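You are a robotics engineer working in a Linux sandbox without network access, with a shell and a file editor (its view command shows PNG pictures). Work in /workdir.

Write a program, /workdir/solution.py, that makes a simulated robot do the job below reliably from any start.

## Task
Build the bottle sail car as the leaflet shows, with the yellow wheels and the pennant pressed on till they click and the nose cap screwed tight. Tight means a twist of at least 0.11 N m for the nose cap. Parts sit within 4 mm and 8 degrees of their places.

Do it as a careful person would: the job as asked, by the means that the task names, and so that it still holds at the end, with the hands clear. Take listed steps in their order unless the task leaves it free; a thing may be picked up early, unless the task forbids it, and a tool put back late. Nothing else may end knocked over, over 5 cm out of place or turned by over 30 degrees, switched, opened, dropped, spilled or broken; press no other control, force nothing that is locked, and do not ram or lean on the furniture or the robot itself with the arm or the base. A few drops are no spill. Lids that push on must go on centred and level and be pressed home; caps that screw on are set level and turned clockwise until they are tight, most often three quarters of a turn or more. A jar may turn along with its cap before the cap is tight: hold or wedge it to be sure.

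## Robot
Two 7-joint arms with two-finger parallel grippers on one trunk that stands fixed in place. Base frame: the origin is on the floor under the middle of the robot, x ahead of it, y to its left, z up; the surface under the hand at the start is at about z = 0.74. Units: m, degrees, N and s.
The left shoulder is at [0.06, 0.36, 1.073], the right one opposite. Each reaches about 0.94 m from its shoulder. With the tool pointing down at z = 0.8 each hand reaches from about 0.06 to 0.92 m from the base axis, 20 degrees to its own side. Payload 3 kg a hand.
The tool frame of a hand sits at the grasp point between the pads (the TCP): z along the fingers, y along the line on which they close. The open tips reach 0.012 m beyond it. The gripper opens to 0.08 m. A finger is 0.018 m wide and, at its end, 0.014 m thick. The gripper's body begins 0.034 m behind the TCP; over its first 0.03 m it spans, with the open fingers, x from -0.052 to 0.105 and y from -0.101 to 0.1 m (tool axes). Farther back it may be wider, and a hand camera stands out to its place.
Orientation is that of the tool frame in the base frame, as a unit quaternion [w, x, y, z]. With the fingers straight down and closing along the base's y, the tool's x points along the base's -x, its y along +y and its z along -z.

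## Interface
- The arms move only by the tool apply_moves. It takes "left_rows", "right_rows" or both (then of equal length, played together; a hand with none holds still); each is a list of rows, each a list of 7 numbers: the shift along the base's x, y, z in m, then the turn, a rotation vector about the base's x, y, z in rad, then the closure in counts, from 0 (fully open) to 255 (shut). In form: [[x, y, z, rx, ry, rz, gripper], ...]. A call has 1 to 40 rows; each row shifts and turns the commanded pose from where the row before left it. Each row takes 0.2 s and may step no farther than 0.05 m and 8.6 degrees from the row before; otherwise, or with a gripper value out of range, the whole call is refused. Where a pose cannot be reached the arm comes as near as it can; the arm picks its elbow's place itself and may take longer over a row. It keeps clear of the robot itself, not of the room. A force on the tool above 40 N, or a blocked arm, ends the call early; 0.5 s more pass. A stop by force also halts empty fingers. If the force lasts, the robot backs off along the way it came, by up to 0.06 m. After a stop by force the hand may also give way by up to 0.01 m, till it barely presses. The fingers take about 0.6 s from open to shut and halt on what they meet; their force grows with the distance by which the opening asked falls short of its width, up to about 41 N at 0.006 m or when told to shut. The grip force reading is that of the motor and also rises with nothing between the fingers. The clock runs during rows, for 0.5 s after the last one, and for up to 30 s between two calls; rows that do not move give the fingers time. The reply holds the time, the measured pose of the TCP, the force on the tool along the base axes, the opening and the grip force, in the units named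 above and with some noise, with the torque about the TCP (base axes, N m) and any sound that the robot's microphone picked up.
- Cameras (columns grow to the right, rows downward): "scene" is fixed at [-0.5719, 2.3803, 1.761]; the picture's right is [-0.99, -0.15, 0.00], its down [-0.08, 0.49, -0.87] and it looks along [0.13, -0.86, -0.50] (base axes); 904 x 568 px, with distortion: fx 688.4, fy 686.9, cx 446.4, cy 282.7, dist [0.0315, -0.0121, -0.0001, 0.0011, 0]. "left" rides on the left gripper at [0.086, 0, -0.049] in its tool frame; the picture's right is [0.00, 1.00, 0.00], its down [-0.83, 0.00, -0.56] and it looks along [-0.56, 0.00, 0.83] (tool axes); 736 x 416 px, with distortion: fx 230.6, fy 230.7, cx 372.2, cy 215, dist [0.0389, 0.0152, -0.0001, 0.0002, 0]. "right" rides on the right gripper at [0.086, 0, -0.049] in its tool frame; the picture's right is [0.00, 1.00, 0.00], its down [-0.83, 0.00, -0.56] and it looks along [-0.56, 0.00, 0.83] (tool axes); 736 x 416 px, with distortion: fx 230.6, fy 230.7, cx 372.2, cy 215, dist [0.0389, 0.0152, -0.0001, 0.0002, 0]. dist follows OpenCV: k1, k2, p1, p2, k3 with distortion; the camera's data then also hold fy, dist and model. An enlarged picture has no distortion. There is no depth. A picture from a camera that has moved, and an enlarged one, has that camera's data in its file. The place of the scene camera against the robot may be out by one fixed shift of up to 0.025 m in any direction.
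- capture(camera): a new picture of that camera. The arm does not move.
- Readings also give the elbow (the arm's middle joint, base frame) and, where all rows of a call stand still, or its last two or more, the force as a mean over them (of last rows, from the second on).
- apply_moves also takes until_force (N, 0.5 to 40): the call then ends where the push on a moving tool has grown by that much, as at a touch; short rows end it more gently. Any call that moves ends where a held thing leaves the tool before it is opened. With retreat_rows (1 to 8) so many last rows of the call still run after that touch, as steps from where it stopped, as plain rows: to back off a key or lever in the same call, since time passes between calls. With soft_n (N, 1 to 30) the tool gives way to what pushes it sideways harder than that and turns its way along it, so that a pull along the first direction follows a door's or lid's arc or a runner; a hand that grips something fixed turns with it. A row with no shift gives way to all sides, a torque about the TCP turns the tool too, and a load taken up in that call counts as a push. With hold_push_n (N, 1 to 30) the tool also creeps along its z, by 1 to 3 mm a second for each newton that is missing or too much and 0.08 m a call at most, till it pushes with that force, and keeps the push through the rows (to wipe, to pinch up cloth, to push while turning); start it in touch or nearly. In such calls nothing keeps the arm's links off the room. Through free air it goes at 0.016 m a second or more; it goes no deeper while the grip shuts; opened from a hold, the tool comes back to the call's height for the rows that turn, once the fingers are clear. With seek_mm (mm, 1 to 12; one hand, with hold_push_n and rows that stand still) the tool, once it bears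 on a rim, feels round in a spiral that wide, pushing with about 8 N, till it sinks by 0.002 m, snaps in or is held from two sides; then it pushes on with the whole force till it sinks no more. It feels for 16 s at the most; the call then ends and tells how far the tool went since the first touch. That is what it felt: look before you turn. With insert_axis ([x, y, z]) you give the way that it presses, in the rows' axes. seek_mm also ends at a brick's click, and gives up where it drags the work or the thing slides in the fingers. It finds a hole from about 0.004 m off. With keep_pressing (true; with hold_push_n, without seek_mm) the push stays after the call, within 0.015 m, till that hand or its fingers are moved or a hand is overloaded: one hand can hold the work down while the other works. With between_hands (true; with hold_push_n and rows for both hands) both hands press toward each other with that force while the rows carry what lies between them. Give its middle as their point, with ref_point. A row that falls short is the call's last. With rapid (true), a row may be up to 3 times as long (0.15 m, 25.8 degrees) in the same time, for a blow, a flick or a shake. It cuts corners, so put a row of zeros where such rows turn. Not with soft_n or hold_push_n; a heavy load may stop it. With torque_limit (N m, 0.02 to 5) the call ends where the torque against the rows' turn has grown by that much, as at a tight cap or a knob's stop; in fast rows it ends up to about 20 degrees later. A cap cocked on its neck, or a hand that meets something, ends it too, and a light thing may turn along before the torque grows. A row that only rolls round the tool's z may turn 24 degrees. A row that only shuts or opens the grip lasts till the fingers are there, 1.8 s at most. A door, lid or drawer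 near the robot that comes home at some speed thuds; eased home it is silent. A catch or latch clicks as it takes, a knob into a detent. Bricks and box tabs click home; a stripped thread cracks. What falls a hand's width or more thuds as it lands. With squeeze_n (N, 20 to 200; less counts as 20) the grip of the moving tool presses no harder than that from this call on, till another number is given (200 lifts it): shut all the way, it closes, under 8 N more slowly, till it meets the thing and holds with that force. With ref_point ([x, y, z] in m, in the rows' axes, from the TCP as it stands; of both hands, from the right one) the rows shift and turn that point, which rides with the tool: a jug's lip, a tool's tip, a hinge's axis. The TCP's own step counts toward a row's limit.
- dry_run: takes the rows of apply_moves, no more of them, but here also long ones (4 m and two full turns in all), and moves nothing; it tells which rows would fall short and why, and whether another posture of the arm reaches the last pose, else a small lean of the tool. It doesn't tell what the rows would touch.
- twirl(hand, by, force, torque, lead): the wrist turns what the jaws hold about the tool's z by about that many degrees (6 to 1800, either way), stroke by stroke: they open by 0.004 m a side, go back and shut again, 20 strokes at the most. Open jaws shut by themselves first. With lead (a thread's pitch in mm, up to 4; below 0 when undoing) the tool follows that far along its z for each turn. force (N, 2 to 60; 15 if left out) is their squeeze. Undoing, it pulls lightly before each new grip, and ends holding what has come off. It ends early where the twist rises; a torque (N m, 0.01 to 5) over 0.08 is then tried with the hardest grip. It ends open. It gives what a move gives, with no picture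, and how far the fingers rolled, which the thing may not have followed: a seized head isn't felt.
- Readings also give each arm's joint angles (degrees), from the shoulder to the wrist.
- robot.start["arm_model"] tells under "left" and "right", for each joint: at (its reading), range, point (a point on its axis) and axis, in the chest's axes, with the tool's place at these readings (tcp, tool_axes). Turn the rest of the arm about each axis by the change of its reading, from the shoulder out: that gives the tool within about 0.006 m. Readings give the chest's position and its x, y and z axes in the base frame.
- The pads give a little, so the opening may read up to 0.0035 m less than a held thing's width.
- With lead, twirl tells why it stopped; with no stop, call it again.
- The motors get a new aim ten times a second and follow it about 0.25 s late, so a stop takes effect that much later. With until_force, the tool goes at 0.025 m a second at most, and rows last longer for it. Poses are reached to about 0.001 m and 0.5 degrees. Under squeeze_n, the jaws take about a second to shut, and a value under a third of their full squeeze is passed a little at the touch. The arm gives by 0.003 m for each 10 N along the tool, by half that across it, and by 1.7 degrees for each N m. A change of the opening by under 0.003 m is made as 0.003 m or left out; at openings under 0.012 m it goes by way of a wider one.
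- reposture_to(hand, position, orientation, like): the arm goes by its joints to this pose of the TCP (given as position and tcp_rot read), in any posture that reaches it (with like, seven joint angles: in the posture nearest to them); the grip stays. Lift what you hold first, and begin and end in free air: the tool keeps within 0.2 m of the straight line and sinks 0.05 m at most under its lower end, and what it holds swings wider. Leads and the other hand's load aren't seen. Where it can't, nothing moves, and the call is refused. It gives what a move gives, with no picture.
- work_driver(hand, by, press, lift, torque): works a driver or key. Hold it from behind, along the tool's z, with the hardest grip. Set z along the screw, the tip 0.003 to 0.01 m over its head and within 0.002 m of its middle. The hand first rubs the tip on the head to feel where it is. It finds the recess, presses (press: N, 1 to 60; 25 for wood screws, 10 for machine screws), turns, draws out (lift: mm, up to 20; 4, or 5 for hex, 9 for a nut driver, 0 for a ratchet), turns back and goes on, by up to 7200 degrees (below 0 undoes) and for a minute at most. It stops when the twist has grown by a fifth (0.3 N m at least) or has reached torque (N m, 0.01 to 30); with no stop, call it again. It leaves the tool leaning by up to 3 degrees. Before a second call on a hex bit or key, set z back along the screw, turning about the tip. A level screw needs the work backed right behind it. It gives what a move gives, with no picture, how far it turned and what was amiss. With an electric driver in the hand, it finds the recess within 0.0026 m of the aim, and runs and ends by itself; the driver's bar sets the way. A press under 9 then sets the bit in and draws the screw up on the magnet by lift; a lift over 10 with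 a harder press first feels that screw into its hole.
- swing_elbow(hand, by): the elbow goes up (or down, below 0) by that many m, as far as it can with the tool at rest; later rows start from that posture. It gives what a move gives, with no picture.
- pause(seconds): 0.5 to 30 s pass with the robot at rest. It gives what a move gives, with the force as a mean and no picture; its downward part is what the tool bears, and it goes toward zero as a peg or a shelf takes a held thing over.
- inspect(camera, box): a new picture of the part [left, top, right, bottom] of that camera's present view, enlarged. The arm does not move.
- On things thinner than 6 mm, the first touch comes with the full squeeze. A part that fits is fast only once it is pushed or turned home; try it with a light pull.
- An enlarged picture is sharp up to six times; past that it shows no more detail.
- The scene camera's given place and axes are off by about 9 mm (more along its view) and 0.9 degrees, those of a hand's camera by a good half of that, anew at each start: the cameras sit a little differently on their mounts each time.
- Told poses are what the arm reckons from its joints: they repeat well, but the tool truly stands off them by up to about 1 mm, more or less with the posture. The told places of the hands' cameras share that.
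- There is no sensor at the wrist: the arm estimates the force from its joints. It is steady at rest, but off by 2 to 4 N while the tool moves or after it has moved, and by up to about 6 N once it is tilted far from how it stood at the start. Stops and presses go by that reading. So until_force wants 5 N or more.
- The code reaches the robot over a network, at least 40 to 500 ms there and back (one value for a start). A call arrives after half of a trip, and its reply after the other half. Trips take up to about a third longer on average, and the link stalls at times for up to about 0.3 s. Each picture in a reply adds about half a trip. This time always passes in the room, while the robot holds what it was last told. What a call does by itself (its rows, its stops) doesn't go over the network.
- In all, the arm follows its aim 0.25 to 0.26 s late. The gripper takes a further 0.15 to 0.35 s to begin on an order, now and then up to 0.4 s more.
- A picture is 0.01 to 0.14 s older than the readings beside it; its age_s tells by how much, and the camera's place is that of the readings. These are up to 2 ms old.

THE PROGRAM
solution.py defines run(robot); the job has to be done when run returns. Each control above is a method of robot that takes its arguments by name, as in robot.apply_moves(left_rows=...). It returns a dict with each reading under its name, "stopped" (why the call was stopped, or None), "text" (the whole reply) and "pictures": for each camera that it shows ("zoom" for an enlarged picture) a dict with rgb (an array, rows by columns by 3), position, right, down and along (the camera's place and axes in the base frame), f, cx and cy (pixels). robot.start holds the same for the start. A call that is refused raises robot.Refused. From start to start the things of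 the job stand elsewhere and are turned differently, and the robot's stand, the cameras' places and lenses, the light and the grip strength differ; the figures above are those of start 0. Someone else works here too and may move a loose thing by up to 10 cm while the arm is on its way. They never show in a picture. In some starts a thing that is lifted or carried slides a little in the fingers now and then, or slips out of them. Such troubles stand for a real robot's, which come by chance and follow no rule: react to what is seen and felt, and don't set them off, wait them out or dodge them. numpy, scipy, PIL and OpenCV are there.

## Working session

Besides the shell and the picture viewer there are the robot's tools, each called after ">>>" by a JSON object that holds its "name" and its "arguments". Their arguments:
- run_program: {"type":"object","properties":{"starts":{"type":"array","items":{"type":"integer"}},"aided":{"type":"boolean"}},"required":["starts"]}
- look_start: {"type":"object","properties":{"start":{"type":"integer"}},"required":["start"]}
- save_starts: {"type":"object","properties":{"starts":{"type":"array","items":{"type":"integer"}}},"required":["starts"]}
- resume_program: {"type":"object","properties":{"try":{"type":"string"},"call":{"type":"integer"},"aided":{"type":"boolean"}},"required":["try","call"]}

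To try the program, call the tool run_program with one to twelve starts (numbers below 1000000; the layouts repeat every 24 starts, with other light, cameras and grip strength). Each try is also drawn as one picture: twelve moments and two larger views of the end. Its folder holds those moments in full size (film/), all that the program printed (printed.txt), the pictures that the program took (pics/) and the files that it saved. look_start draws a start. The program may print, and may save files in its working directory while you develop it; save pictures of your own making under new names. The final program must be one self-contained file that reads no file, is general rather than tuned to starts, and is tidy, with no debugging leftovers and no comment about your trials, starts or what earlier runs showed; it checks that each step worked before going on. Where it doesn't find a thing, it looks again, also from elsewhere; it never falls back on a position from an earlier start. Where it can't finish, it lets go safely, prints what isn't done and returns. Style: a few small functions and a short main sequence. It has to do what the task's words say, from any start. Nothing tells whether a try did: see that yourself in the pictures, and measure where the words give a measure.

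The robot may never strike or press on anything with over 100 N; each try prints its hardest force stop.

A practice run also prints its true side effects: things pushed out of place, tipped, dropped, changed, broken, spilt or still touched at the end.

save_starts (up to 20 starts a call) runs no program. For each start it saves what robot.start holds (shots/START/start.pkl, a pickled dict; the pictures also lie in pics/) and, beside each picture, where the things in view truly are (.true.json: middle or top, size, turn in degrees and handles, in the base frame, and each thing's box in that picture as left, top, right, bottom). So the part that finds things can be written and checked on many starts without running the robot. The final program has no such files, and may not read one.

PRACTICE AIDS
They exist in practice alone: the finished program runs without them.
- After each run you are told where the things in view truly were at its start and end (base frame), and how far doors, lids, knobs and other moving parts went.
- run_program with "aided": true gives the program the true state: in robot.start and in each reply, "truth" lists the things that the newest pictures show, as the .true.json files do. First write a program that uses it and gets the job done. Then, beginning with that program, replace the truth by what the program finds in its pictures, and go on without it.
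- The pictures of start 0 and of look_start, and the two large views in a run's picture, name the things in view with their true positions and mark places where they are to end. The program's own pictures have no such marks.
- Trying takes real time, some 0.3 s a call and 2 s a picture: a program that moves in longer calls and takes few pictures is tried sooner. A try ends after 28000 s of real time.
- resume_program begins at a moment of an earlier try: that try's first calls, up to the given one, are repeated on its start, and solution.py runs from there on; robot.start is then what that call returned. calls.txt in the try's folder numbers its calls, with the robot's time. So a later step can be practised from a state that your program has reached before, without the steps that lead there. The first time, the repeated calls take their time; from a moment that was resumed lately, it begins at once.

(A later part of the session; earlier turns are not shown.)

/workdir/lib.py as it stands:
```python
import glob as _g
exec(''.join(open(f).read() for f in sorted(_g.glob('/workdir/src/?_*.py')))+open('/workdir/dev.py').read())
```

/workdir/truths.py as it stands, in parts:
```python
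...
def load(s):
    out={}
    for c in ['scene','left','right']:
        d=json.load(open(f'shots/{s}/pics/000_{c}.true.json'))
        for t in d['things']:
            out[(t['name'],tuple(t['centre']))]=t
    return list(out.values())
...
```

```bash
cd /workdir && cat src/g_finding.py src/h_handling.py
```

```text
# ---------------------------------------------------------------- finding

def lattice(xs, ys, z):
    return np.stack(np.broadcast_arrays(*np.meshgrid(xs, ys, indexing="ij"), z), axis=-1)


def balance(hand):
    """Sets a camera's gains so that the table's top has its own tint and a middling brightness."""
    view = hand.view()
    rgb = view.sample(view.rgb, lattice(range(600, 1000, 8), hand.eye[1] + np.arange(-300, 300, 8), TABLE))
    rgb = rgb[np.ptp(rgb, axis=-1) < 0.3 * rgb.max(axis=-1)]
    hand.gains = hand.gains * TABLE_TINT / np.median(rgb, axis=0)


def find_table(cell, views):
    """Finds the table's near edge and its ends by the strip of wood along that edge."""
    ys, best = np.arange(-1100, 1100, 10.0), 0
    for yaw in np.arange(-8, 8.1, 0.5):
        grid = moved(turn(z=yaw), lattice(np.arange(380, 720, 2.0), ys, TABLE - 6))
        rgb = np.array([view.sample(view.rgb, grid) for view in views])
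        warmth = (rgb[..., 0] - rgb[..., 2]) / (rgb.sum(axis=-1) + 0.05)
        strip = (warmth - np.maximum(np.roll(warmth, 7, axis=1), np.roll(warmth, -7, axis=1))).max(axis=0)
        strip = np.max([np.roll(strip, k, axis=0) for k in range(-2, 3)], axis=0).clip(0, 0.05)
        row = strip.sum(axis=1).argmax()
        if strip[row].sum() > best:
            best, run = strip[row].sum(), np.cumsum(strip[row] - 0.012)
            last = (run - np.minimum.accumulate(run)).argmax()
            first = run[:last + 1].argmin()
            cell.table = turn(z=yaw) @ shift(380 + 2 * row, (ys[first] + ys[last]) / 2)
            cell.table_half = (ys[last] - ys[first]) / 2


def find_leaflet(cell, views):
    """Finds the leaflet: a slanting sheet that is brighter than the table round its foot."""
    rim = [(0, y, 0) for y in range(-200, 201, 20)] + [(z / 2, y, z) for z in range(20, 120, 20) for y in (-212, 212)]
    inward = np.array([(5, 0, 10) if z == 0 else (0, -np.sign(y) * 10, 0) for _, y, z in rim])
    seen = [evidence(cell, view, "paper", 1) for view in views]
    places, best = lattice(range(650, 1250, 8), range(-400, 400, 8), TABLE).reshape(-1, 1, 3), (0, None)
    for yaw in range(-39, 40, 3):
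        inner, outer = (places + moved(turn(z=yaw), rim + side * inward) for side in (0.7, -1.5))
        scores = sum((view.sample(image, inner).clip(0) * view.sample(-image, outer).clip(0)).mean(axis=1)
                     for view, image in zip(views, seen))
        if scores.max() > best[0]:
            best = scores.max(), shift(*places[scores.argmax(), 0]) @ turn(z=yaw)
    if best[0] > 0.04:
        cell.things.append(Thing(LEAFLET, best[1]))


def evidence(cell, view, colour, shrink):
    """How pixels speak for (up to 0.5) or against a colour; 0 where hands or known things account for them."""
    known = [body for thing in cell.things for body in thing.bodies() if body[0].colour in (colour, "paper")]
    covered = cv2.dilate(view.paint(view.blockers + known, shrink), np.ones((3, 3)), iterations=1 + (shrink == 1))
    return (cv2.resize(view.mask(colour), covered.shape[::-1], interpolation=cv2.INTER_AREA) - 0.5) * (1 - covered)


def patches(cell, views, colour):
    """The places on the table where a colour shows, the largest first, each with the hand that saw it."""
    found = []
    for hand, view in zip(cell.hands, views):
        shown = (evidence(cell, view, colour, 1) > 0).astype(np.uint8)
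        _, _, stats, middles = cv2.connectedComponentsWithStats(shown)
        for size, middle in zip(stats[1:, cv2.CC_STAT_AREA], middles[1:]):
            place = view.at_height(middle, TABLE + 40)
            if size > 3 and min(cell.inset(place)) > -20 and place[0] < 1100:
                found.append((size * view.scale(place) ** 0.5 * hand.sees(place), hand, place))
    return [each[1:] for each in sorted(found, key=lambda each: -each[0])]


def guesses(cell, thing, up, view, place):
    """The two likeliest poses in which a thing, resting so, would account for the colour seen round a place."""
    kind, shrink, found = thing.kind, 4, []
    pad = int(min(0.4 * kind.radius + 8, 45) * view.scale(place) / shrink) + 1
    seen, pixel = np.pad(evidence(cell, view, kind.colour, shrink), pad), view.pixels(place)
    rest = settled(cell, thing, swung(np.eye(4), up, Z))
    height, margin = moved(rest, kind.spot)[2] - cell.floor(moved(rest, kind.middle)), 25 * (up is kind.stand)

    def stood(yaw, pixel):
        spot = view.at_height(pixel, cell.floor(view.at_height(pixel, TABLE + 4 + height), margin) + height)
        return shift(*spot) @ turn(z=yaw) @ shift(*-moved(rest, kind.spot)) @ rest

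    for yaw in range(0, 1 if kind.spins and abs(up[2]) == 1 else 180 if kind is BOARD else 360, 15):
        thing.pose = stood(yaw, pixel)
        shape = view.paint([body for each in cell.group(thing) for body in each.bodies()], shrink, kind.colour)
        _, overlap, _, corner = cv2.minMaxLoc(cv2.matchTemplate(seen, shape, cv2.TM_CCORR))
        thing.pose = stood(yaw, pixel + shrink * (np.array(corner) - pad))
        if overlap > 1 and min(cell.inset(thing.middle)) > 20 and (up is not kind.stand or holder_of(cell, thing)):
            found.append((overlap * Match(view, thing, 3, thing.bodies()).support() ** 2, thing.pose))
    return sorted(found, key=lambda each: -each[0])[:2]


def holder_of(cell, thing):
    """The holder, in a list, if the thing is posed as it would stand in one."""
    kind = thing.kind
    if kind.holder and cell.floor(thing.middle, 25) > TABLE and angle_between(thing.pose[2, :3], kind.stand) < 8:
        return [Thing(kind.holder, swung(thing.pose, kind.stand, Z))]
    return []


def recognise(cell, things, hand, place):
    """Takes a close look at a place. If one of the things is there, gives it its pose and returns it."""
    margin = 1.4 * max(thing.kind.radius for thing in things) + 15
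    views, fitted = [hand.view(place, margin)], []
    for thing in {thing.kind: thing for thing in things}.values():
        found = [(merit * odds ** 5, odds, pose) for up, odds in thing.kind.rests
                 for merit, pose in guesses(cell, thing, up, views[0], place)]
        for _, odds, guess in sorted(found, key=lambda each: -each[0])[:4]:
            thing.pose = guess
            holder = holder_of(cell, thing)
            if not fitted and hand.other.sees(thing.middle):
                views.append(hand.other.view(thing.middle, margin + 20))
            for size, favour in [(RESTING, 1)] + [(LEANING, 0.88)] * (not holder):
                thing.pose = guess
                support, _ = fit({thing: (shift(*thing.middle), size)}, views, cell.things + holder, (3, 10),
                                 views[1:], np.maximum(hand.play, hand.other.play))
                fitted.append((support * odds * favour, thing, thing.pose))
    if fitted:
        _, thing, thing.pose = max(fitted, key=lambda each: each[0])
        if ((agreement(views[0], thing, cell.things + holder_of(cell, thing)) or 0) > 0.55
                and all(np.linalg.norm(other.middle - thing.middle) > 30 for other in cell.all(thing.kind))):
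            return thing
    return None


def find(cell, colour, views):
    """Looks for the lost things of one colour in both hands' pictures of the table, and takes note of them."""
    tried = []
    while (things := [thing for thing in cell.lost if thing.kind.colour == colour]) and len(tried) < 7:
        untried = [(hand, place) for hand, place in patches(cell, views, colour)
                   if all(seer is not hand or np.linalg.norm(place - spot) > 15 for seer, spot in tried)]
        if not untried:
            break
        tried.append(untried[0])
        if thing := recognise(cell, things, *untried[0]):
            cell.lost.remove(thing)
            cell.things += cell.group(thing) + holder_of(cell, thing)


def still_there(cell, thing):
    """Checks on a thing from afar, and follows it if it has shifted a little."""
    before = thing.pose
    for hand in sorted(cell.hands, key=lambda hand: np.linalg.norm(hand.eye - thing.middle)):
        if hand.sees(thing.middle):
            view = hand.view(thing.corners)
            fit({thing: doubt(thing)}, [view], cell.things, (3, 8), (), hand.play)
            found = (agreement(view, thing, cell.things) or 0) > 0.55
            if not found or max(misfit(thing, before)) < 4:
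                thing.pose = before
            if found:
                return True
    return False


def survey(cell, kit=KIT):
    """Checks on the loose things and looks for lost ones, from one lookout after another."""
    for lookout in LOOKOUTS:
        for hand in cell.hands:
            park(hand, lookout)
        for thing in [thing for thing in cell.things if thing.carrier is None and thing.kind in kit[2:]]:
            if lookout is LOOKOUTS[0] and not still_there(cell, thing):
                cell.lose(thing)
        colours = [kind.colour for kind in kit if any(thing.kind is kind for thing in cell.lost)]
        views = [hand.view() for hand in cell.hands if colours]
        for colour in dict.fromkeys(colours):
            find(cell, colour, views)
        if not any(thing.kind in kit for thing in cell.lost):
            return
    raise Trouble("out of sight: " + ", ".join(thing.kind.name for thing in cell.lost if thing.kind in kit))


def look_round(cell):
    """Finds the table and the leaflet afresh, and forgets where everything else was."""
    for hand in cell.hands:
        park(hand, LOOKOUTS[1])
        balance(hand)
    for thing in [thing for thing in cell.things if thing.kind in KIT]:
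        cell.lose(thing)
    cell.things, views = [], [hand.view() for hand in cell.hands]
    find_table(cell, views)
    find_leaflet(cell, views)


def get_bearings(cell):
    """Calibrates the cameras, at first from high up and then, with everything found, from close by."""
    for kit, distances, elevations in ((KIT[:3], (400, 380, 360, 340), (55, 70)),
                                       (KIT, (320, 300, 280, 170, 150), (30, 45, 65))):
        look_round(cell)
        survey(cell, kit)
        for hand in cell.hands:
            calibrate(hand, distances, elevations)


# ---------------------------------------------------------------- handling

def grasp(plan, thing):
    """Shuts the jaws on a thing. Tells False if a close look shows that the plan has to be made anew."""
    hand, expected = plan.hand, thing.pose
    hand.set_jaws(min(80, plan.width + OPENING))
    travel(hand, plan.start @ shift(z=-45))
    measure([hand], family(thing))
    if max(misfit(thing, expected) / (4, 4)) > 1:
        return False
    tool = spun_like(thing.kind, thing.pose, expected) @ inv(expected) @ plan.start
    hand.go(tool @ shift(z=-20))
    if hand.go(tool, 4, until_force=8) and gap_between(hand.pose, tool)[0] > 3:
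        raise Trouble(f"the fingers met something at the {thing.kind.name}")
    hand.set_jaws(0, squeeze_n=20 if thing.kind is BOTTLE else 200)
    if abs(hand.width + 1 - plan.width) > 4:
        raise Trouble(f"the jaws missed the {thing.kind.name}")
    return True


def lift(hand, thing):
    thing.ride(hand)
    if hand.go(shift(z=40) @ hand.pose, 8):
        raise Trouble(f"the {thing.kind.name} did not come up")
    measure([hand], [thing])


def let_go(hand, opening=12):
    """Opens the jaws and draws the hand back."""
    for thing in hand.load:
        if thing.carrier is hand:
            thing.ride(None)
    hand.way_back = None
    hand.set_jaws(min(80, hand.width + opening))
    hand.go(hand.pose @ shift(z=-45), 10)


def put(plan, thing):
    """Sets a held thing down."""
    hand = plan.hand
    travel(hand, shift(z=30) @ tool_for(thing, plan.pose, plan.end))
    measure([hand], [thing])
    tool = tool_for(thing, plan.pose, hand.pose)
    tips = moved(tool, hand_skin(round(hand.width + 12)))
    tool[2, 3] += max(0, 3 - (tips[:, 2] - hand.cell.floor(tips)).min())
    hand.go(shift(z=5) @ tool, 10)
    hand.go(shift(z=-0.5) @ tool, 2, until_force=7)
    let_go(hand)
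    measure([hand], [thing])


def free_hands(cell):
    return [hand for hand in cell.hands if not hand.load]


def fetch(cell, thing, wanted):
    """Gets a thing into a hand with a grip that suits one of the wanted reaches, by way of the table if need be."""
    for _ in range(6):
        starts, ends = {hand: Reach(hand, thing, thing.pose) for hand in free_hands(cell)}, wanted()
        direct = cheapest(plan_grip(starts[end.hand], end) for end in ends)
        plan = direct if direct.cost < np.inf else plan_regrip(cell, thing, starts.values(), ends)
        if plan.cost == np.inf:
            break
        if not plan.hand.other.load:
            park(plan.hand.other)
        if grasp(plan, thing):
            lift(plan.hand, thing)
            if plan is direct:
                return plan
            put(plan, thing)
    raise Trouble(f"no grip on the {thing.kind.name} serves")


def move(cell, thing, poses):
    """Sets a thing down in the handiest of some poses."""
    put(fetch(cell, thing, lambda: [Reach(hand, thing, pose) for hand in free_hands(cell) for pose in poses]), thing)


def make_room(cell, names, yaw):
    """Chooses where the car is to stand for some steps and clears that place. Returns the car's pose there."""
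    pose, area, in_way = plan_work_place(cell, [SEATS[name] for name in names], yaw)
    for thing in in_way:
        near = (thing.middle[:2] + (MIDDLE[0], np.copysign(450, thing.middle[1] - pose[1, 3]))) / 2
        up = max(thing.kind.stops, key=lambda up: unit(up) @ thing.pose[2, :3])
        move(cell, thing, [spot for _, spot in stops_for(cell, thing, [up], near=near, keep_out=area)[:8]])
    return pose


def station(cell, names, yaw):
    """Has the car stand where there is room for some steps."""
    pose = make_room(cell, names, yaw)
    if max(gap_between(swung(cell.car.pose, Z, Z), pose) / (25, 4)) > 1 or cell.car.pose[2, 2] < 0.9:
        move(cell, cell.car, [settled(cell, cell.car, pose)])


def hold(hand, thing, like):
    """Takes hold of a part of the car with a tool pose given in the chassis' frame."""
    for _ in range(3):
        tool = hand.cell.car.pose @ like
        reach = Reach(hand, thing, thing.pose, like=tool, way=-tool[:3, 2])
        plan = plan_grip(reach, reach)
        if plan.cost < np.inf and grasp(plan, thing):
            return
    raise Trouble(f"the {thing.kind.name} can't be held")
```

```bash
cd /workdir && cat src/i_assembly.py src/j_main.py; cat dev.py mk.py
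```

```text
# ---------------------------------------------------------------- assembling

def way_out(cell, seat):
    return Z if seat.kind is BOTTLE else cell.seat_pose(seat)[:3, 2]


def mouth_of(cell, seat):
    """Where a part first meets its seat."""
    return place_of(cell.seat_pose(seat)) + (seat.stroke + seat.kind.corners[:, 2].min()) * way_out(cell, seat)


def loose_part(cell, kind):
    """The loose part of a kind that is nearest to the car."""
    parts = [thing for thing in cell.all(kind) if thing not in cell.built.values()]
    if not parts:
        raise Trouble(f"no {kind.name} is in sight")
    return min(parts, key=lambda part: np.linalg.norm(part.middle - cell.car.middle))


def fetch_for(cell, seat, car_pose):
    """Fetches the part for a seat, with a grip that will do when the car stands in a given pose."""
    part, motion = loose_part(cell, seat.kind), car_pose @ inv(cell.car.pose)
    pose, way = motion @ cell.seat_pose(seat), motion[:3, :3] @ way_out(cell, seat)
    hands = [getattr(cell, seat.side)] if seat.side else cell.hands
    like = car_pose @ seat.tool if seat.side else None
    return part, fetch(cell, part, lambda: [Reach(hand, part, pose, 10, like, way, car_pose) for hand in hands])


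def tool_at(plan, part, seat, out):
    """The tool's pose that has the part so far out of its seat."""
    cell = plan.hand.cell
    return shift(*out * way_out(cell, seat)) @ tool_for(part, cell.seat_pose(seat), plan.end)


def sight(hand, part, seat):
    """Measures a part and what it goes onto, with both cameras."""
    cell = hand.cell
    points = np.vstack([part.corners, mouth_of(cell, seat) + 35 * np.r_[np.eye(3), -np.eye(3)]])
    measure([hand, hand.other], [part] + family(cell.built[seat.base]), points, needed=2)


def line_up(plan, part, seat):
    """Brings a held part to just before its seat."""
    hand, cell = plan.hand, plan.hand.cell
    travel(hand, tool_at(plan, part, seat, seat.stroke + 15))
    if seat.hold is None:
        take_vantage(hand.other, mouth_of(cell, seat), 280, avoid=[hand.eye], elevations=(20, 35),
                     targets=[part, cell.built[seat.base]])
    hand.way_back = hand.pose
    sight(hand, part, seat)
    hand.go(tool_at(plan, part, seat, seat.stroke + 4), 4, 2)
    sight(hand, part, seat)


def standing(cell, part, seat):
    """How far a part is out of its seat, and how far its tip is off the seat's line."""
    home, way = cell.seat_pose(seat), way_out(cell, seat)
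    tip = (0, 0, part.kind.corners[:, 2].min())
    away = moved(part.pose, tip) - moved(home, tip)
    return away @ way, np.linalg.norm(np.cross(away, way))


def slide_in(plan, part, seat, short=0.0):
    """Slides a lined-up part in, up to short of home. If it meets the rim, it is tried again a little aside."""
    hand, cell = plan.hand, plan.hand.cell
    across = swung(np.eye(4), Z, way_out(cell, seat))[:3, :2]
    for aside in ((0, 0), (0, 0), (1, 0), (-1, 0), (0, 1), (0, -1)):
        before, inside = (shift(*across @ aside) @ tool_at(plan, part, seat, seat.stroke + out) for out in (2.5, -5))
        hand.follow([before] + line(before, inside, 1), until_force=6)
        sight(hand, part, seat)
        out, off = standing(cell, part, seat)
        if out < seat.stroke - 3 and off < 2:
            hand.go(tool_at(plan, part, seat, short - 0.5), 4, until_force=7)
            sight(hand, part, seat)
            return
        hand.go(tool_at(plan, part, seat, seat.stroke + 4), 4, 2)
        sight(hand, part, seat)
    raise Trouble(f"the {part.kind.name} does not go in")


def leave(hand, part, name):
    """Lets go of a part in its seat."""
    cell, seat = hand.cell, SEATS[name]
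    part.ride(cell.built[seat.base])
    part.offset, cell.built[name] = seat.pose, part
    let_go(hand, 10)


def push(plan, part, seat, limit):
    """Pushes a lined-up part on, bit by bit, till it clicks or the force is at the limit. Tells the arms' give."""
    hand, cell = plan.hand, plan.hand.cell
    hand.follow([tool_at(plan, part, seat, seat.stroke + 2)] * 3)
    way, idle, clicks = way_out(cell, seat), hand.force, cell.clicks
    start, pushed = standing(cell, part, seat)[0], 0
    while cell.clicks == clicks and (hand.force - idle) @ way < limit and pushed < seat.stroke + 4 + 0.6 * limit:
        pushed += 1.5
        hand.follow([shift(*-1.5 * way) @ hand.pose] * 3)
        log("push", pushed, "out %.1f off %.1f" % standing(cell, part, seat), "F %.1f" % ((hand.force - idle) @ way), hand.force - idle, hand.other.force)
    return pushed - start + standing(cell, part, seat)[0]


def press_on(plan, part, name):
    """Presses a part on till it clicks, and lets go of it."""
    hand, cell, seat = plan.hand, plan.hand.cell, SEATS[name]
    line_up(plan, part, seat)
    clicks, give = cell.clicks, push(plan, part, seat, 33)
    hand.follow([shift(*give * way_out(cell, seat)) @ hand.pose] * 3)
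    state(hand, "eased")
    if cell.clicks == clicks:
        sight(hand, part, seat)
        raise Trouble(f"the {name} did not click")
    leave(hand, part, name)


def fit_axles(cell):
    """The right hand holds the chassis just above the table while the left one slides the axles in."""
    car, place = cell.car, make_room(cell, AXLES + WHEELS, 180)
    raised = shift(z=15) @ place
    carry = fetch(cell, car, lambda: [Reach(cell.right, car, raised, like=raised @ BY_POSTS)])
    travel(cell.right, raised @ inv(car.offset))
    for name in [name for name in AXLES if name not in cell.built]:
        axle, plan = fetch_for(cell, SEATS[name], car.pose)
        line_up(plan, axle, SEATS[name])
        slide_in(plan, axle, SEATS[name])
        leave(cell.left, axle, name)
    park(cell.left)
    put(carry._replace(pose=settled(cell, car, place)), car)


def levelled(car):
    """The car's pose when it is tipped up level about its red wheels and clear of the table."""
    pose = swung(car.pose, Z, Z, moved(car.pose, (0, -30.5, -21)))
    return shift(z=TABLE + 23 - pose[2, 3]) @ pose


def fit_wheel(cell, name):
    """The left hand holds an axle level by its red wheel while the right one presses a yellow wheel on."""
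    car, seat, holder = cell.car, SEATS[name], cell.left
    station(cell, WHEELS, 180)
    wheel, plan = fetch_for(cell, seat, levelled(car))
    park(plan.hand)
    hold(holder, cell.built[seat.base], seat.hold)
    car.ride(holder)
    holder.go(levelled(car) @ inv(car.offset), 3, 2)
    measure([holder], family(cell.built[seat.base]))
    press_on(plan, wheel, name)
    park(plan.hand)
    holder.go(shift(z=-2) @ holder.pose)
    let_go(holder)


def screw_tight(hand, seat):
    """Turns the cap clockwise, stroke by stroke, till the hand that holds the bottle feels it tight."""
    cell, holder = hand.cell, hand.other
    axis, start, idle = cell.seat_pose(seat), hand.pose, holder.torque
    for stroke in range(30):
        for angle in np.linspace(0, STROKE, 9)[1:]:
            stop = hand.follow([axis @ turn(z=-5) @ inv(axis) @ hand.pose] * 3, torque_limit=0.2)
            twist = (idle - holder.torque) @ axis[:3, 2]
            log("screw", stroke, angle, "twist %.3f own %.3f" % (twist, hand.torque @ axis[:3, 2]), "F", hand.force @ axis[:3, 2], holder.force @ axis[:3, 2], moved(inv(axis), place_of(hand.pose)), stop or "")
            if twist > 0.18:
                return
        hand.set_jaws(40)
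        hand.go(start, 20, 7)
        hand.set_jaws(0)
        hand.follow([shift(*-0.8 * axis[:3, 2]) @ hand.pose] * 2)
    raise Trouble("the cap does not come tight")


def fit_cap(cell, name):
    """The right hand holds the bottle while the left one screws the cap on."""
    seat = SEATS[name]
    station(cell, [name], -90)
    cap, plan = fetch_for(cell, seat, cell.car.pose)
    park(plan.hand)
    hold(cell.right, cell.built["bottle"], seat.hold)
    axis = cell.seat_pose(seat)
    plan = plan._replace(end=axis @ turn(z=STROKE / 2) @ inv(axis) @ plan.end)
    line_up(plan, cap, seat)
    push(plan, cap, seat, 4)
    sight(plan.hand, cap, seat)
    log("cap stands", standing(cell, cap, seat))
    screw_tight(plan.hand, seat)
    leave(plan.hand, cap, name)
    let_go(cell.right)


def fit_from_above(cell, name):
    """Lowers a part into its seat while the other hand's camera watches."""
    seat = SEATS[name]
    if name == "bottle":
        station(cell, ["cap"], -90)
    part, plan = fetch_for(cell, seat, cell.car.pose)
    if name == "pennant":
        press_on(plan, part, name)
    else:
        line_up(plan, part, seat)
        slide_in(plan, part, seat)
        log("stands", standing(cell, part, seat), misfit(part, cell.seat_pose(seat)))
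        leave(plan.hand, part, name)


# ---------------------------------------------------------------- the job

def set_down(hand, thing):
    """Sets a held thing down as it is gripped, wherever there is room."""
    cell = hand.cell
    poses = [pose for _, pose in stops_for(cell, thing, thing.kind.stops, near=thing.middle[:2])]
    if thing is cell.car:
        poses.insert(0, settled(cell, thing, thing.pose))
    for reach in (Reach(hand, thing, pose, 12) for pose in poses):
        if (plan := plan_grip(reach, reach)).cost < np.inf:
            return put(plan, thing)
    raise Trouble(f"there is no place for the {thing.kind.name}")


def empty_hands(cell):
    """Backs out of whatever was under way and leaves both hands empty."""
    for hand in sorted(cell.hands, key=lambda hand: cell.car in hand.load):
        thing = next((thing for thing in hand.load if thing.carrier is hand), None)
        if thing and hand.width < 1.5:
            thing.ride(None)
            cell.lose(thing)
        elif thing:
            if hand.way_back is not None:
                hand.go(hand.way_back, 3, 2)
            try:
                set_down(hand, thing)
            except Trouble:
                if hand.load:
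                    hand.go(shift(z=TABLE - thing.corners[:, 2].min()) @ hand.pose, 5, until_force=6)
        if hand.closure:
            let_go(hand)
            hand.set_jaws(80)


def build(cell):
    """Fills the seats that are still empty, in the leaflet's order."""
    if any(hand.play is UNTRUED for hand in cell.hands) or not cell.ready:
        get_bearings(cell)
        cell.ready = True
    for name in SEATS:
        if name not in cell.built:
            save(cell, name.replace(" ", "_"))
            survey(cell)
            if name in AXLES:
                fit_axles(cell)
            else:
                {WHEEL: fit_wheel, CAP: fit_cap}.get(SEATS[name].kind, fit_from_above)(cell, name)
    survey(cell)


def run(robot):
    cell = Cell(robot)
    resume(cell)
    for _ in range(4):
        try:
            return build(cell)
        except Trouble as trouble:
            print(f"{trouble}; trying again")
            log("TROUBLE", trouble)
            empty_hands(cell)
    print("Not done:", ", ".join(name for name in SEATS if name not in cell.built))


# ======== dev only
import pickle, base64, time, os
np.set_printoptions(precision=1, suppress=True, linewidth=200)
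_N=[0]; _CELL=[None]; _LOG=[None]
def log(*a):
    if _LOG[0] is None: _LOG[0]=open('log.txt' if 'Fake' not in globals() else '/tmp/log.txt','w')
    print('%6.1f'%(_CELL[0].reply['t'] if _CELL[0] else 0),*a,file=_LOG[0],flush=True)
def six(T): return step_between(np.eye(4),T)
def draw(view,things,scene):
    im=(np.clip(view.rgb,0,1)**0.85*255).astype(np.uint8).copy()
    bodies=[b for t in {*scene,*things} for b in t.bodies()]
    for t in things:
        m=Match(view,t,1.0,bodies)
        for p,o,s in zip(view.pixels(moved(t.pose,m.points)),m.offsets,m.strengths):
            ok=abs(o)<max(1.2,0.6*m.scale)
            cv2.circle(im,tuple((p*16).round().astype(int)),16,(0,255,0) if ok and s>0.2 else (255,255,0) if ok else (255,0,0),-1,cv2.LINE_AA,4)
    return im[::-1,::-1]
_fit=fit
def fit(doubts,views,scene,reach,*a,**k):
    before=[t.pose for t in doubts]; t0=time.process_time()
    if _CELL[0] is not None and not getattr(fit,'quiet',False) and 'Fake' not in globals():
        T=list({*scene,*doubts}); ix=lambda c: T.index(c) if c in T else None
        loose=a[0] if a else ()
        pickle.dump(dict(things=[(t.kind.name,t.pose,ix(t.carrier)) for t in T],doubts=[(ix(t),d) for t,d in doubts.items()],reach=reach,play=tuple(a[1]),
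            views=[dict(told=v.told,camera=v.camera,f=v.f,centre=v.centre,loose=v in loose,gains=getattr(v,'gains',np.ones(3)),blockers=[(s.corners,p) for s,p in v.blockers]) for v in views]),open(f'fit{_N[0]+1:03d}.pkl','wb'))
    r=_fit(doubts,views,scene,reach,*a,**k)
    if _CELL[0] is not None and not getattr(fit,'quiet',False):
        _N[0]+=1; dt=time.process_time()-t0
        log(f'  fit#{_N[0]} ({dt:.1f}s)',*[f'{t.kind.name} {s:.2f} d={step_between(b,t.pose)}' for t,b,s in zip(doubts,before,r[1])])
        cv2.imwrite(f'fit{_N[0]:03d}.jpg',np.hstack([draw(v,list(doubts),scene) for v in views[-2:]])[...,::-1])
    return r
_V=[]
def vdict(v): return dict(told=v.told,camera=v.mounted,f=v.f,centre=v.centre,gains=v.gains,blockers=[(s.corners,p) for s,p in v.blockers])
_vi=View.__init__
def _v(self,picture,mount=np.eye(4),gains=np.ones(3),blockers=()): _vi(self,picture,mount,gains,blockers); self.gains=gains; _V.append(self); del _V[:-4]
View.__init__=_v
_call=Cell.call; _init=Cell.__init__
def _i(self,robot): _init(self,robot); _CELL[0]=self; self.n=0
def _c(self,control,**a):
    _call(self,control,**a); r=self.reply
    extra={k:v for k,v in r.items() if k not in ('text','pictures','t','stopped','truth') and not k.startswith(('left','right','chest'))}
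    opts={k:v for k,v in a.items() if not k.endswith('_rows')}
    if 'click' in r.get('text','') or 'crack' in r.get('text','') or 'thud' in r.get('text',''): log('TEXT',r['text'][-300:].replace('\n',' | '))
    if r['stopped'] or extra or opts:
        for h in self.hands:
            if h.side+'_rows' in a: log('    ',h.side[0],len(a[h.side+'_rows']),opts,place_of(h.pose),'w%.1f'%h.width,'F',h.force,'M',r[h.side+'_torque'],r['stopped'] or '',extra or '')
Cell.__init__=_i; Cell.call=_c
KINDS={k.name:k for k in list(globals().values()) if isinstance(k,Kind)}; KINDS.update({k.holder.name:k.holder for k in KINDS.values() if k.holder})
def show(a):
    if isinstance(a,Thing): return a.kind.name
    if isinstance(a,Hand): return a.side
    if isinstance(a,Plan): return 'plan(inf)' if a.hand is None else f'plan({a.hand.side} c={a.cost:.2f} w={a.width} at {place_of(a.start).round()} z{a.start[:3,2]} x{a.start[:3,0]} -> {place_of(a.end).round()} z{a.end[:3,2]} x{a.end[:3,0]})'
    if isinstance(a,np.ndarray) and a.shape==(4,4): return f'pose{place_of(a).round()} h{heading(a[:3,0]):.0f}'
    if isinstance(a,(str,int,float,bool)): return str(a)
    if isinstance(a,(list,tuple)) and not isinstance(a,Seat): return '['+' '.join(map(show,a))+']'
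    return ''
def traced(name):
    f=globals()[name]
    def g(*a,**k):
        log(name,*[show(x) for x in a]); t=time.process_time()
        try: r=f(*a,**k)
        except Trouble as e: log(name,'TROUBLE',e); raise
        if name.startswith(('plan_')): log('  ->',show(r),'(%.1fs)'%(time.process_time()-t))
        return r
    globals()[name]=g
for _n in 'station make_room line_up slide_in press_on empty_hands set_down grasp put let_go fetch hold plan_regrip plan_work_place insert press screw_on calibrate survey recover look_round'.split():
    if _n in globals(): traced(_n)
def quiet(name):
    f=globals()[name]
    def g(*a,**k):
        fit.quiet=True; t=time.process_time()
        if name=='recognise' and 'Fake' not in globals() and _CELL[0]:
            _N[0]+=1; rec=dict(things=[(t.kind.name,t.pose) for t in a[0].things],cand=[t.kind.name for t in a[1]],place=a[3],table=(a[0].table,a[0].table_half),play=np.maximum(a[2].play,a[2].other.play)); del _V[:]
        try: r=f(*a,**k)
        finally: fit.quiet=False
        if name=='recognise' and 'Fake' not in globals() and _CELL[0]: pickle.dump(dict(rec,views=[vdict(v) for v in _V]),open(f'rec{_N[0]:03d}.pkl','wb'))
        if name=='recognise' and _CELL[0]: log('  recognise#%d'%_N[0],a[1][0].kind.colour,a[2].side,a[3].round(),'->',r and (r.kind.name,r.middle.round(),r.pose[2,:3].round(2).tolist(),round(heading(r.pose[:3,0]))),'%.1fs'%(time.process_time()-t))
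        elif name!='recognise' and not r: log('  GONE',a[1].kind.name)
        return r
    globals()[name]=g
quiet('recognise'); quiet('still_there')
def state(h,tag=''): log(tag,h.side,place_of(h.pose),'w%.1f'%h.width,'F',h.force,'M',h.cell.reply[h.side+'_torque'])
def save(cell,name):
    idx=lambda c: None if c is None else c.side if isinstance(c,Hand) else cell.things.index(c)
    d=dict(things=[(t.kind.name,t.offset,idx(t.carrier),{k:v for k,v in t.__dict__.items() if k not in ('kind','offset','carrier')}) for t in cell.things],reply={k:v for k,v in cell.reply.items() if k not in('pictures','text','arm_model','truth')},hands=[(h.closure,h.mount,h.gains) for h in cell.hands],built={k:idx(v) for k,v in cell.built.items() if v in cell.things},table=(cell.table,cell.table_half))
    if 'Fake' not in globals(): pickle.dump(d,open(f'state_{name}.pkl','wb'))
    log('SAVED',name,'t=%.2f'%cell.reply['t'])
def resume(cell):
    if 'STATE' in globals(): restore(cell,STATE); cell.ready=True
def restore(cell,blob):
    d=pickle.loads(base64.b64decode(blob))
    cell.things=[Thing(KINDS[n] if n in KINDS else holder_kind(KINDS[n.replace(' holder','')]),o) for n,o,c,e in d['things']]
    for t,(n,o,c,e) in zip(cell.things,d['things']):
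        t.carrier=None if c is None else getattr(cell,c) if isinstance(c,str) else cell.things[c]; t.__dict__.update(e)
    for h,(c,m,g) in zip(cell.hands,d['hands']): h.closure,h.mount,h.gains=c,m,g
    cell.lost=[]
    for h in cell.hands: h.play=TRUED
    if 'built' in d: cell.built={k:cell.things[v] for k,v in d['built'].items()}; cell.table,cell.table_half=d['table']
# mk.py [final | exp.py [state.pkl]]
import sys,glob,base64
src=''.join(open(f).read() for f in sorted(glob.glob('src/?_*.py')))
if sys.argv[1:2]!=['final']:
    src+=open('dev.py').read()
    if len(sys.argv)>2: src+='\nSTATE=%r\n'%base64.b64encode(open(sys.argv[2],'rb').read())
    if len(sys.argv)>1: src+=open(sys.argv[1]).read()
open('solution.py','w').write(src)
```

```bash
cd /workdir && cat fake.py t2.py tw.py ed.py replay.py
```

```text
# kinematic stand-in for the robot (dev only)
exec(open('/workdir/lib.py').read())
import truths
class Fake:
    class Refused(Exception): pass
    def __init__(s,n):
        s.start=pickle.load(open(f'/workdir/shots/{n}/start.pkl','rb')); s.r={k:v for k,v in s.start.items() if k!='arm_model'}; s.cell=None; s.calls=0
    def apply_moves(s,**k):
        s.calls+=1
        for h in s.cell.hands:
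            rows=k.get(h.side+'_rows')
            if not rows: continue
            T,q=h.pose,h.posture; assert len(rows)<=40
            for r in rows:
                assert np.linalg.norm(r[:3])<=.05 and np.linalg.norm(r[3:6])<=np.radians(8.6),r
                T=stepped(T,np.array(r[:6])/np.repeat([1e-3,np.pi/180],3))
                q,st=h.arm.solve(T,q); q=q[0]
                if np.isinf(st[0]): print('   fake: near limit',h.side,q)
            s.r=dict(s.r); s.r['t']+=0.2*len(rows)+0.8
            s.r[h.side+'_position']=list(place_of(T)/1000); s.r[h.side+'_tcp_rot']=list(np.roll(Rotation.from_matrix(T[:3,:3]).as_quat(),1)); s.r[h.side+'_joint angles']=list(q)
            w=80*(1-rows[-1][6]/255); s.r[h.side+'_width']=(max(w,getattr(h,'expect',0)) if rows[-1][6]==255 else w)/1000
        return s.r
exec(open('fake.py').read())
src=open('solution.py').read(); exec(src[src.index('\nSTATE=') if '\nSTATE=' in src else src.index('# world from truth'):])
import sys
r=Fake(1); _c0=Cell.__init__
def ci(s,robot): _c0(s,robot); robot.cell=s
Cell.__init__=ci
Hand.view=lambda s,*a: type('V',(),dict(camera=s.pose@LENS,told=s.pose@LENS))
fit=lambda d,*a,**k:[1]*len(d)
save=lambda *a:0
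_rs=restore
def restore(cell,b):
    _rs(cell,b); d=pickle.loads(base64.b64decode(b))
    if 'reply' in d:
        r.r=cell.reply=d['reply']
        for h in cell.hands: h.read()
_sj=Hand.set_jaws
def sj(s,w,**k):
    if w==0: s.expect=s.opened-OPENING-1 if s.opened<80 else 63
    s.opened=w
    _sj(s,w,**k)
Hand.set_jaws=sj
t=time.time(); run(r); print(time.time()-t)
# world from truth (dev only)
def holder_kind(kind): return kind.holder
def truth_world(cell,T):
    out=[]
    for t in T:
        c=1000*np.array(t['centre']); n=t['name']; yaw=t['yaw']; z=1000*t['foot_top_z'][0]
        def put(k,up,yaw,z,hold=False):
            th=Thing(k,k.resting(up,yaw,np.r_[c[:2],z])); out.append(th)
            if hold: out.append(Thing(holder_kind(k),th.pose))
        if 'chassis' in n: put(CHASSIS,Z,yaw,740)
        elif 'axle' in n: put(AXLE,-X,yaw-90,749,True)
        elif 'cap wheel' in n: put(WHEEL,-X,yaw+90,749,True)
        elif 'bottle' in n: put(BOTTLE,Z,0,z)
        elif 'nose cap' in n: put(CAP,Z,0,z)
        elif 'fin' in n: put(FIN,Z,yaw,749,True)
        elif 'sail mast' in n: put(MAST,Z,yaw,749,True)
        elif 'striped' in n: put(SAIL,Z,yaw,749,True)
        elif 'pennant' in n: put(PENNANT,(-0.2,1,0),yaw,float(740 if c[2]<750 else 749))
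        elif 'board' in n: put(BOARD,Z,yaw,740)
        elif 'leaflet' in n: out.append(Thing(LEAFLET,shift(c[0],c[1],740)@turn(z=yaw+90)@shift(-96)))
    cell.things=out
def sub(f,a,b,n=1):
    import glob
    f=glob.glob(f'/workdir/src/{f}_*.py')[0] if len(f)==1 else f
    s=open(f).read(); assert s.count(a)>=1,(f,a); open(f,'w').write(s.replace(a,b) if n==0 else s.replace(a,b,n))
def cut(f,a,b,new):
    """replace from start of a up to start of b (b None: to the end)"""
    import glob
    f=glob.glob(f'/workdir/src/{f}_*.py')[0] if len(f)==1 else f
    s=open(f).read(); i=s.index(a); j=len(s) if b is None else s.index(b,i+1); open(f,'w').write(s[:i]+new+s[j:])
# replay.py: from replay import *; things,doubts,views,args=load_fit(run,n)
exec(open('/workdir/lib.py').read()); exec(open('/workdir/tw.py').read())
import json,glob,meas
@functools.lru_cache(None)
def index(run): return [(f,json.load(open(f))) for f in sorted(glob.glob(f'/workdir/runs/{run}/pics/*zoom.json'))]
def picture(run,v):
    c=[f for f,d in index(run) if abs(d['f']-v['f'])<.2 and abs(d['cx']-v['centre'][0])<.2 and np.abs(1000*np.array(d['position'])-place_of(v['told'])).max()<.11]
    return meas.load(c[-1].replace('.json','.png'))
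def kind_of(n): return KINDS[n] if n in KINDS else holder_kind(KINDS[n.replace(' holder','')])
def load_fit(run,n):
    d=pickle.load(open(f'/workdir/runs/{run}/fit{n:03d}.pkl','rb'))
    T=[Thing(kind_of(k),p) for k,p,c in d['things']]
    for t,(k,p,c) in zip(T,d['things']):
        if c is not None: t.ride(T[c])
    V=[]
    for v in d['views']:
        w=View(picture(run,v),inv(v['told'])@v['camera'],v['gains'],[(Solid(c),p) for c,p in v['blockers']]); V.append(w)
    loose=[w for w,v in zip(V,d['views']) if v['loose']]
    return T,{T[i]:x for i,x in d['doubts']},V,(d['reach'] if np.ndim(d['reach']) else (2,5,12),loose,np.array(d['play']) if d['play'] is not None and len(d['play'])==6 else TRUED)
def out(ims,cols=2,f='/tmp/m.png'):
    ims=list(ims)+[ims[0]*0]*(-len(ims)%cols)
    cv2.imwrite(f,np.vstack([np.hstack(ims[i:i+cols]) for i in range(0,len(ims),cols)])[...,::-1])
```

```bash
cd /workdir && cat lib.py truths.py at.sh; ls shots; ls runs; python -c "
import json
for t in json.load(open('shots/1/pics/000_scene.true.json')): print(t)
" 2>&1 | head -40
```

```text
import glob as _g
exec(''.join(open(f).read() for f in sorted(_g.glob('/workdir/src/?_*.py')))+open('/workdir/dev.py').read())
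import json,pickle
def load(s):
    out={}
    for c in ['scene','left','right']:
        d=json.load(open(f'shots/{s}/pics/000_{c}.true.json'))
        for t in d['things']:
            out[(t['name'],tuple(t['centre']))]=t
    return list(out.values())
if __name__=='__main__':
  for s in range(24):
    st=pickle.load(open(f'shots/{s}/start.pkl','rb'))
    print('==',s, st['left_position'], st['right_position'], st['chest position'])
    for t in sorted(load(s),key=lambda t:t['name']):
        print('  %-14s'%t['name'][-14:],t['centre'],t['size'],t['yaw'],t['tilt'],t['foot_top_z'])
#!/bin/bash
# at.sh run name -> call number of a saved state
t=$(grep "SAVED $2 " runs/$1/log.txt | tail -1 | sed 's/.*t=//')
python - <<PY
rows=[l.split() for l in open('runs/$1/calls.txt')]
print([(r[0],r[1],r[3]) for r in rows if abs(float(r[1])-$t)<1.0])
PY
0
1
10
11
12
13
14
15
16
17
18
19
2
20
21
22
23
3
4
5
6
7
8
9
003_start1
004_start1
005_start1
006_start1
007_start1
008_start1
009_start1
010_start1
011_start0
011_start1
011_start2
011_start3
011_start4
011_start5
012_start1
013_start1
014_start1
015_start1
016_start1
017_start24
018_start25
018_start26
018_start27
018_start28
018_start29
018_start30
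018_start31
018_start32
018_start33
019_start24
019_start29
019_start32
020_start1
time_s
things
```

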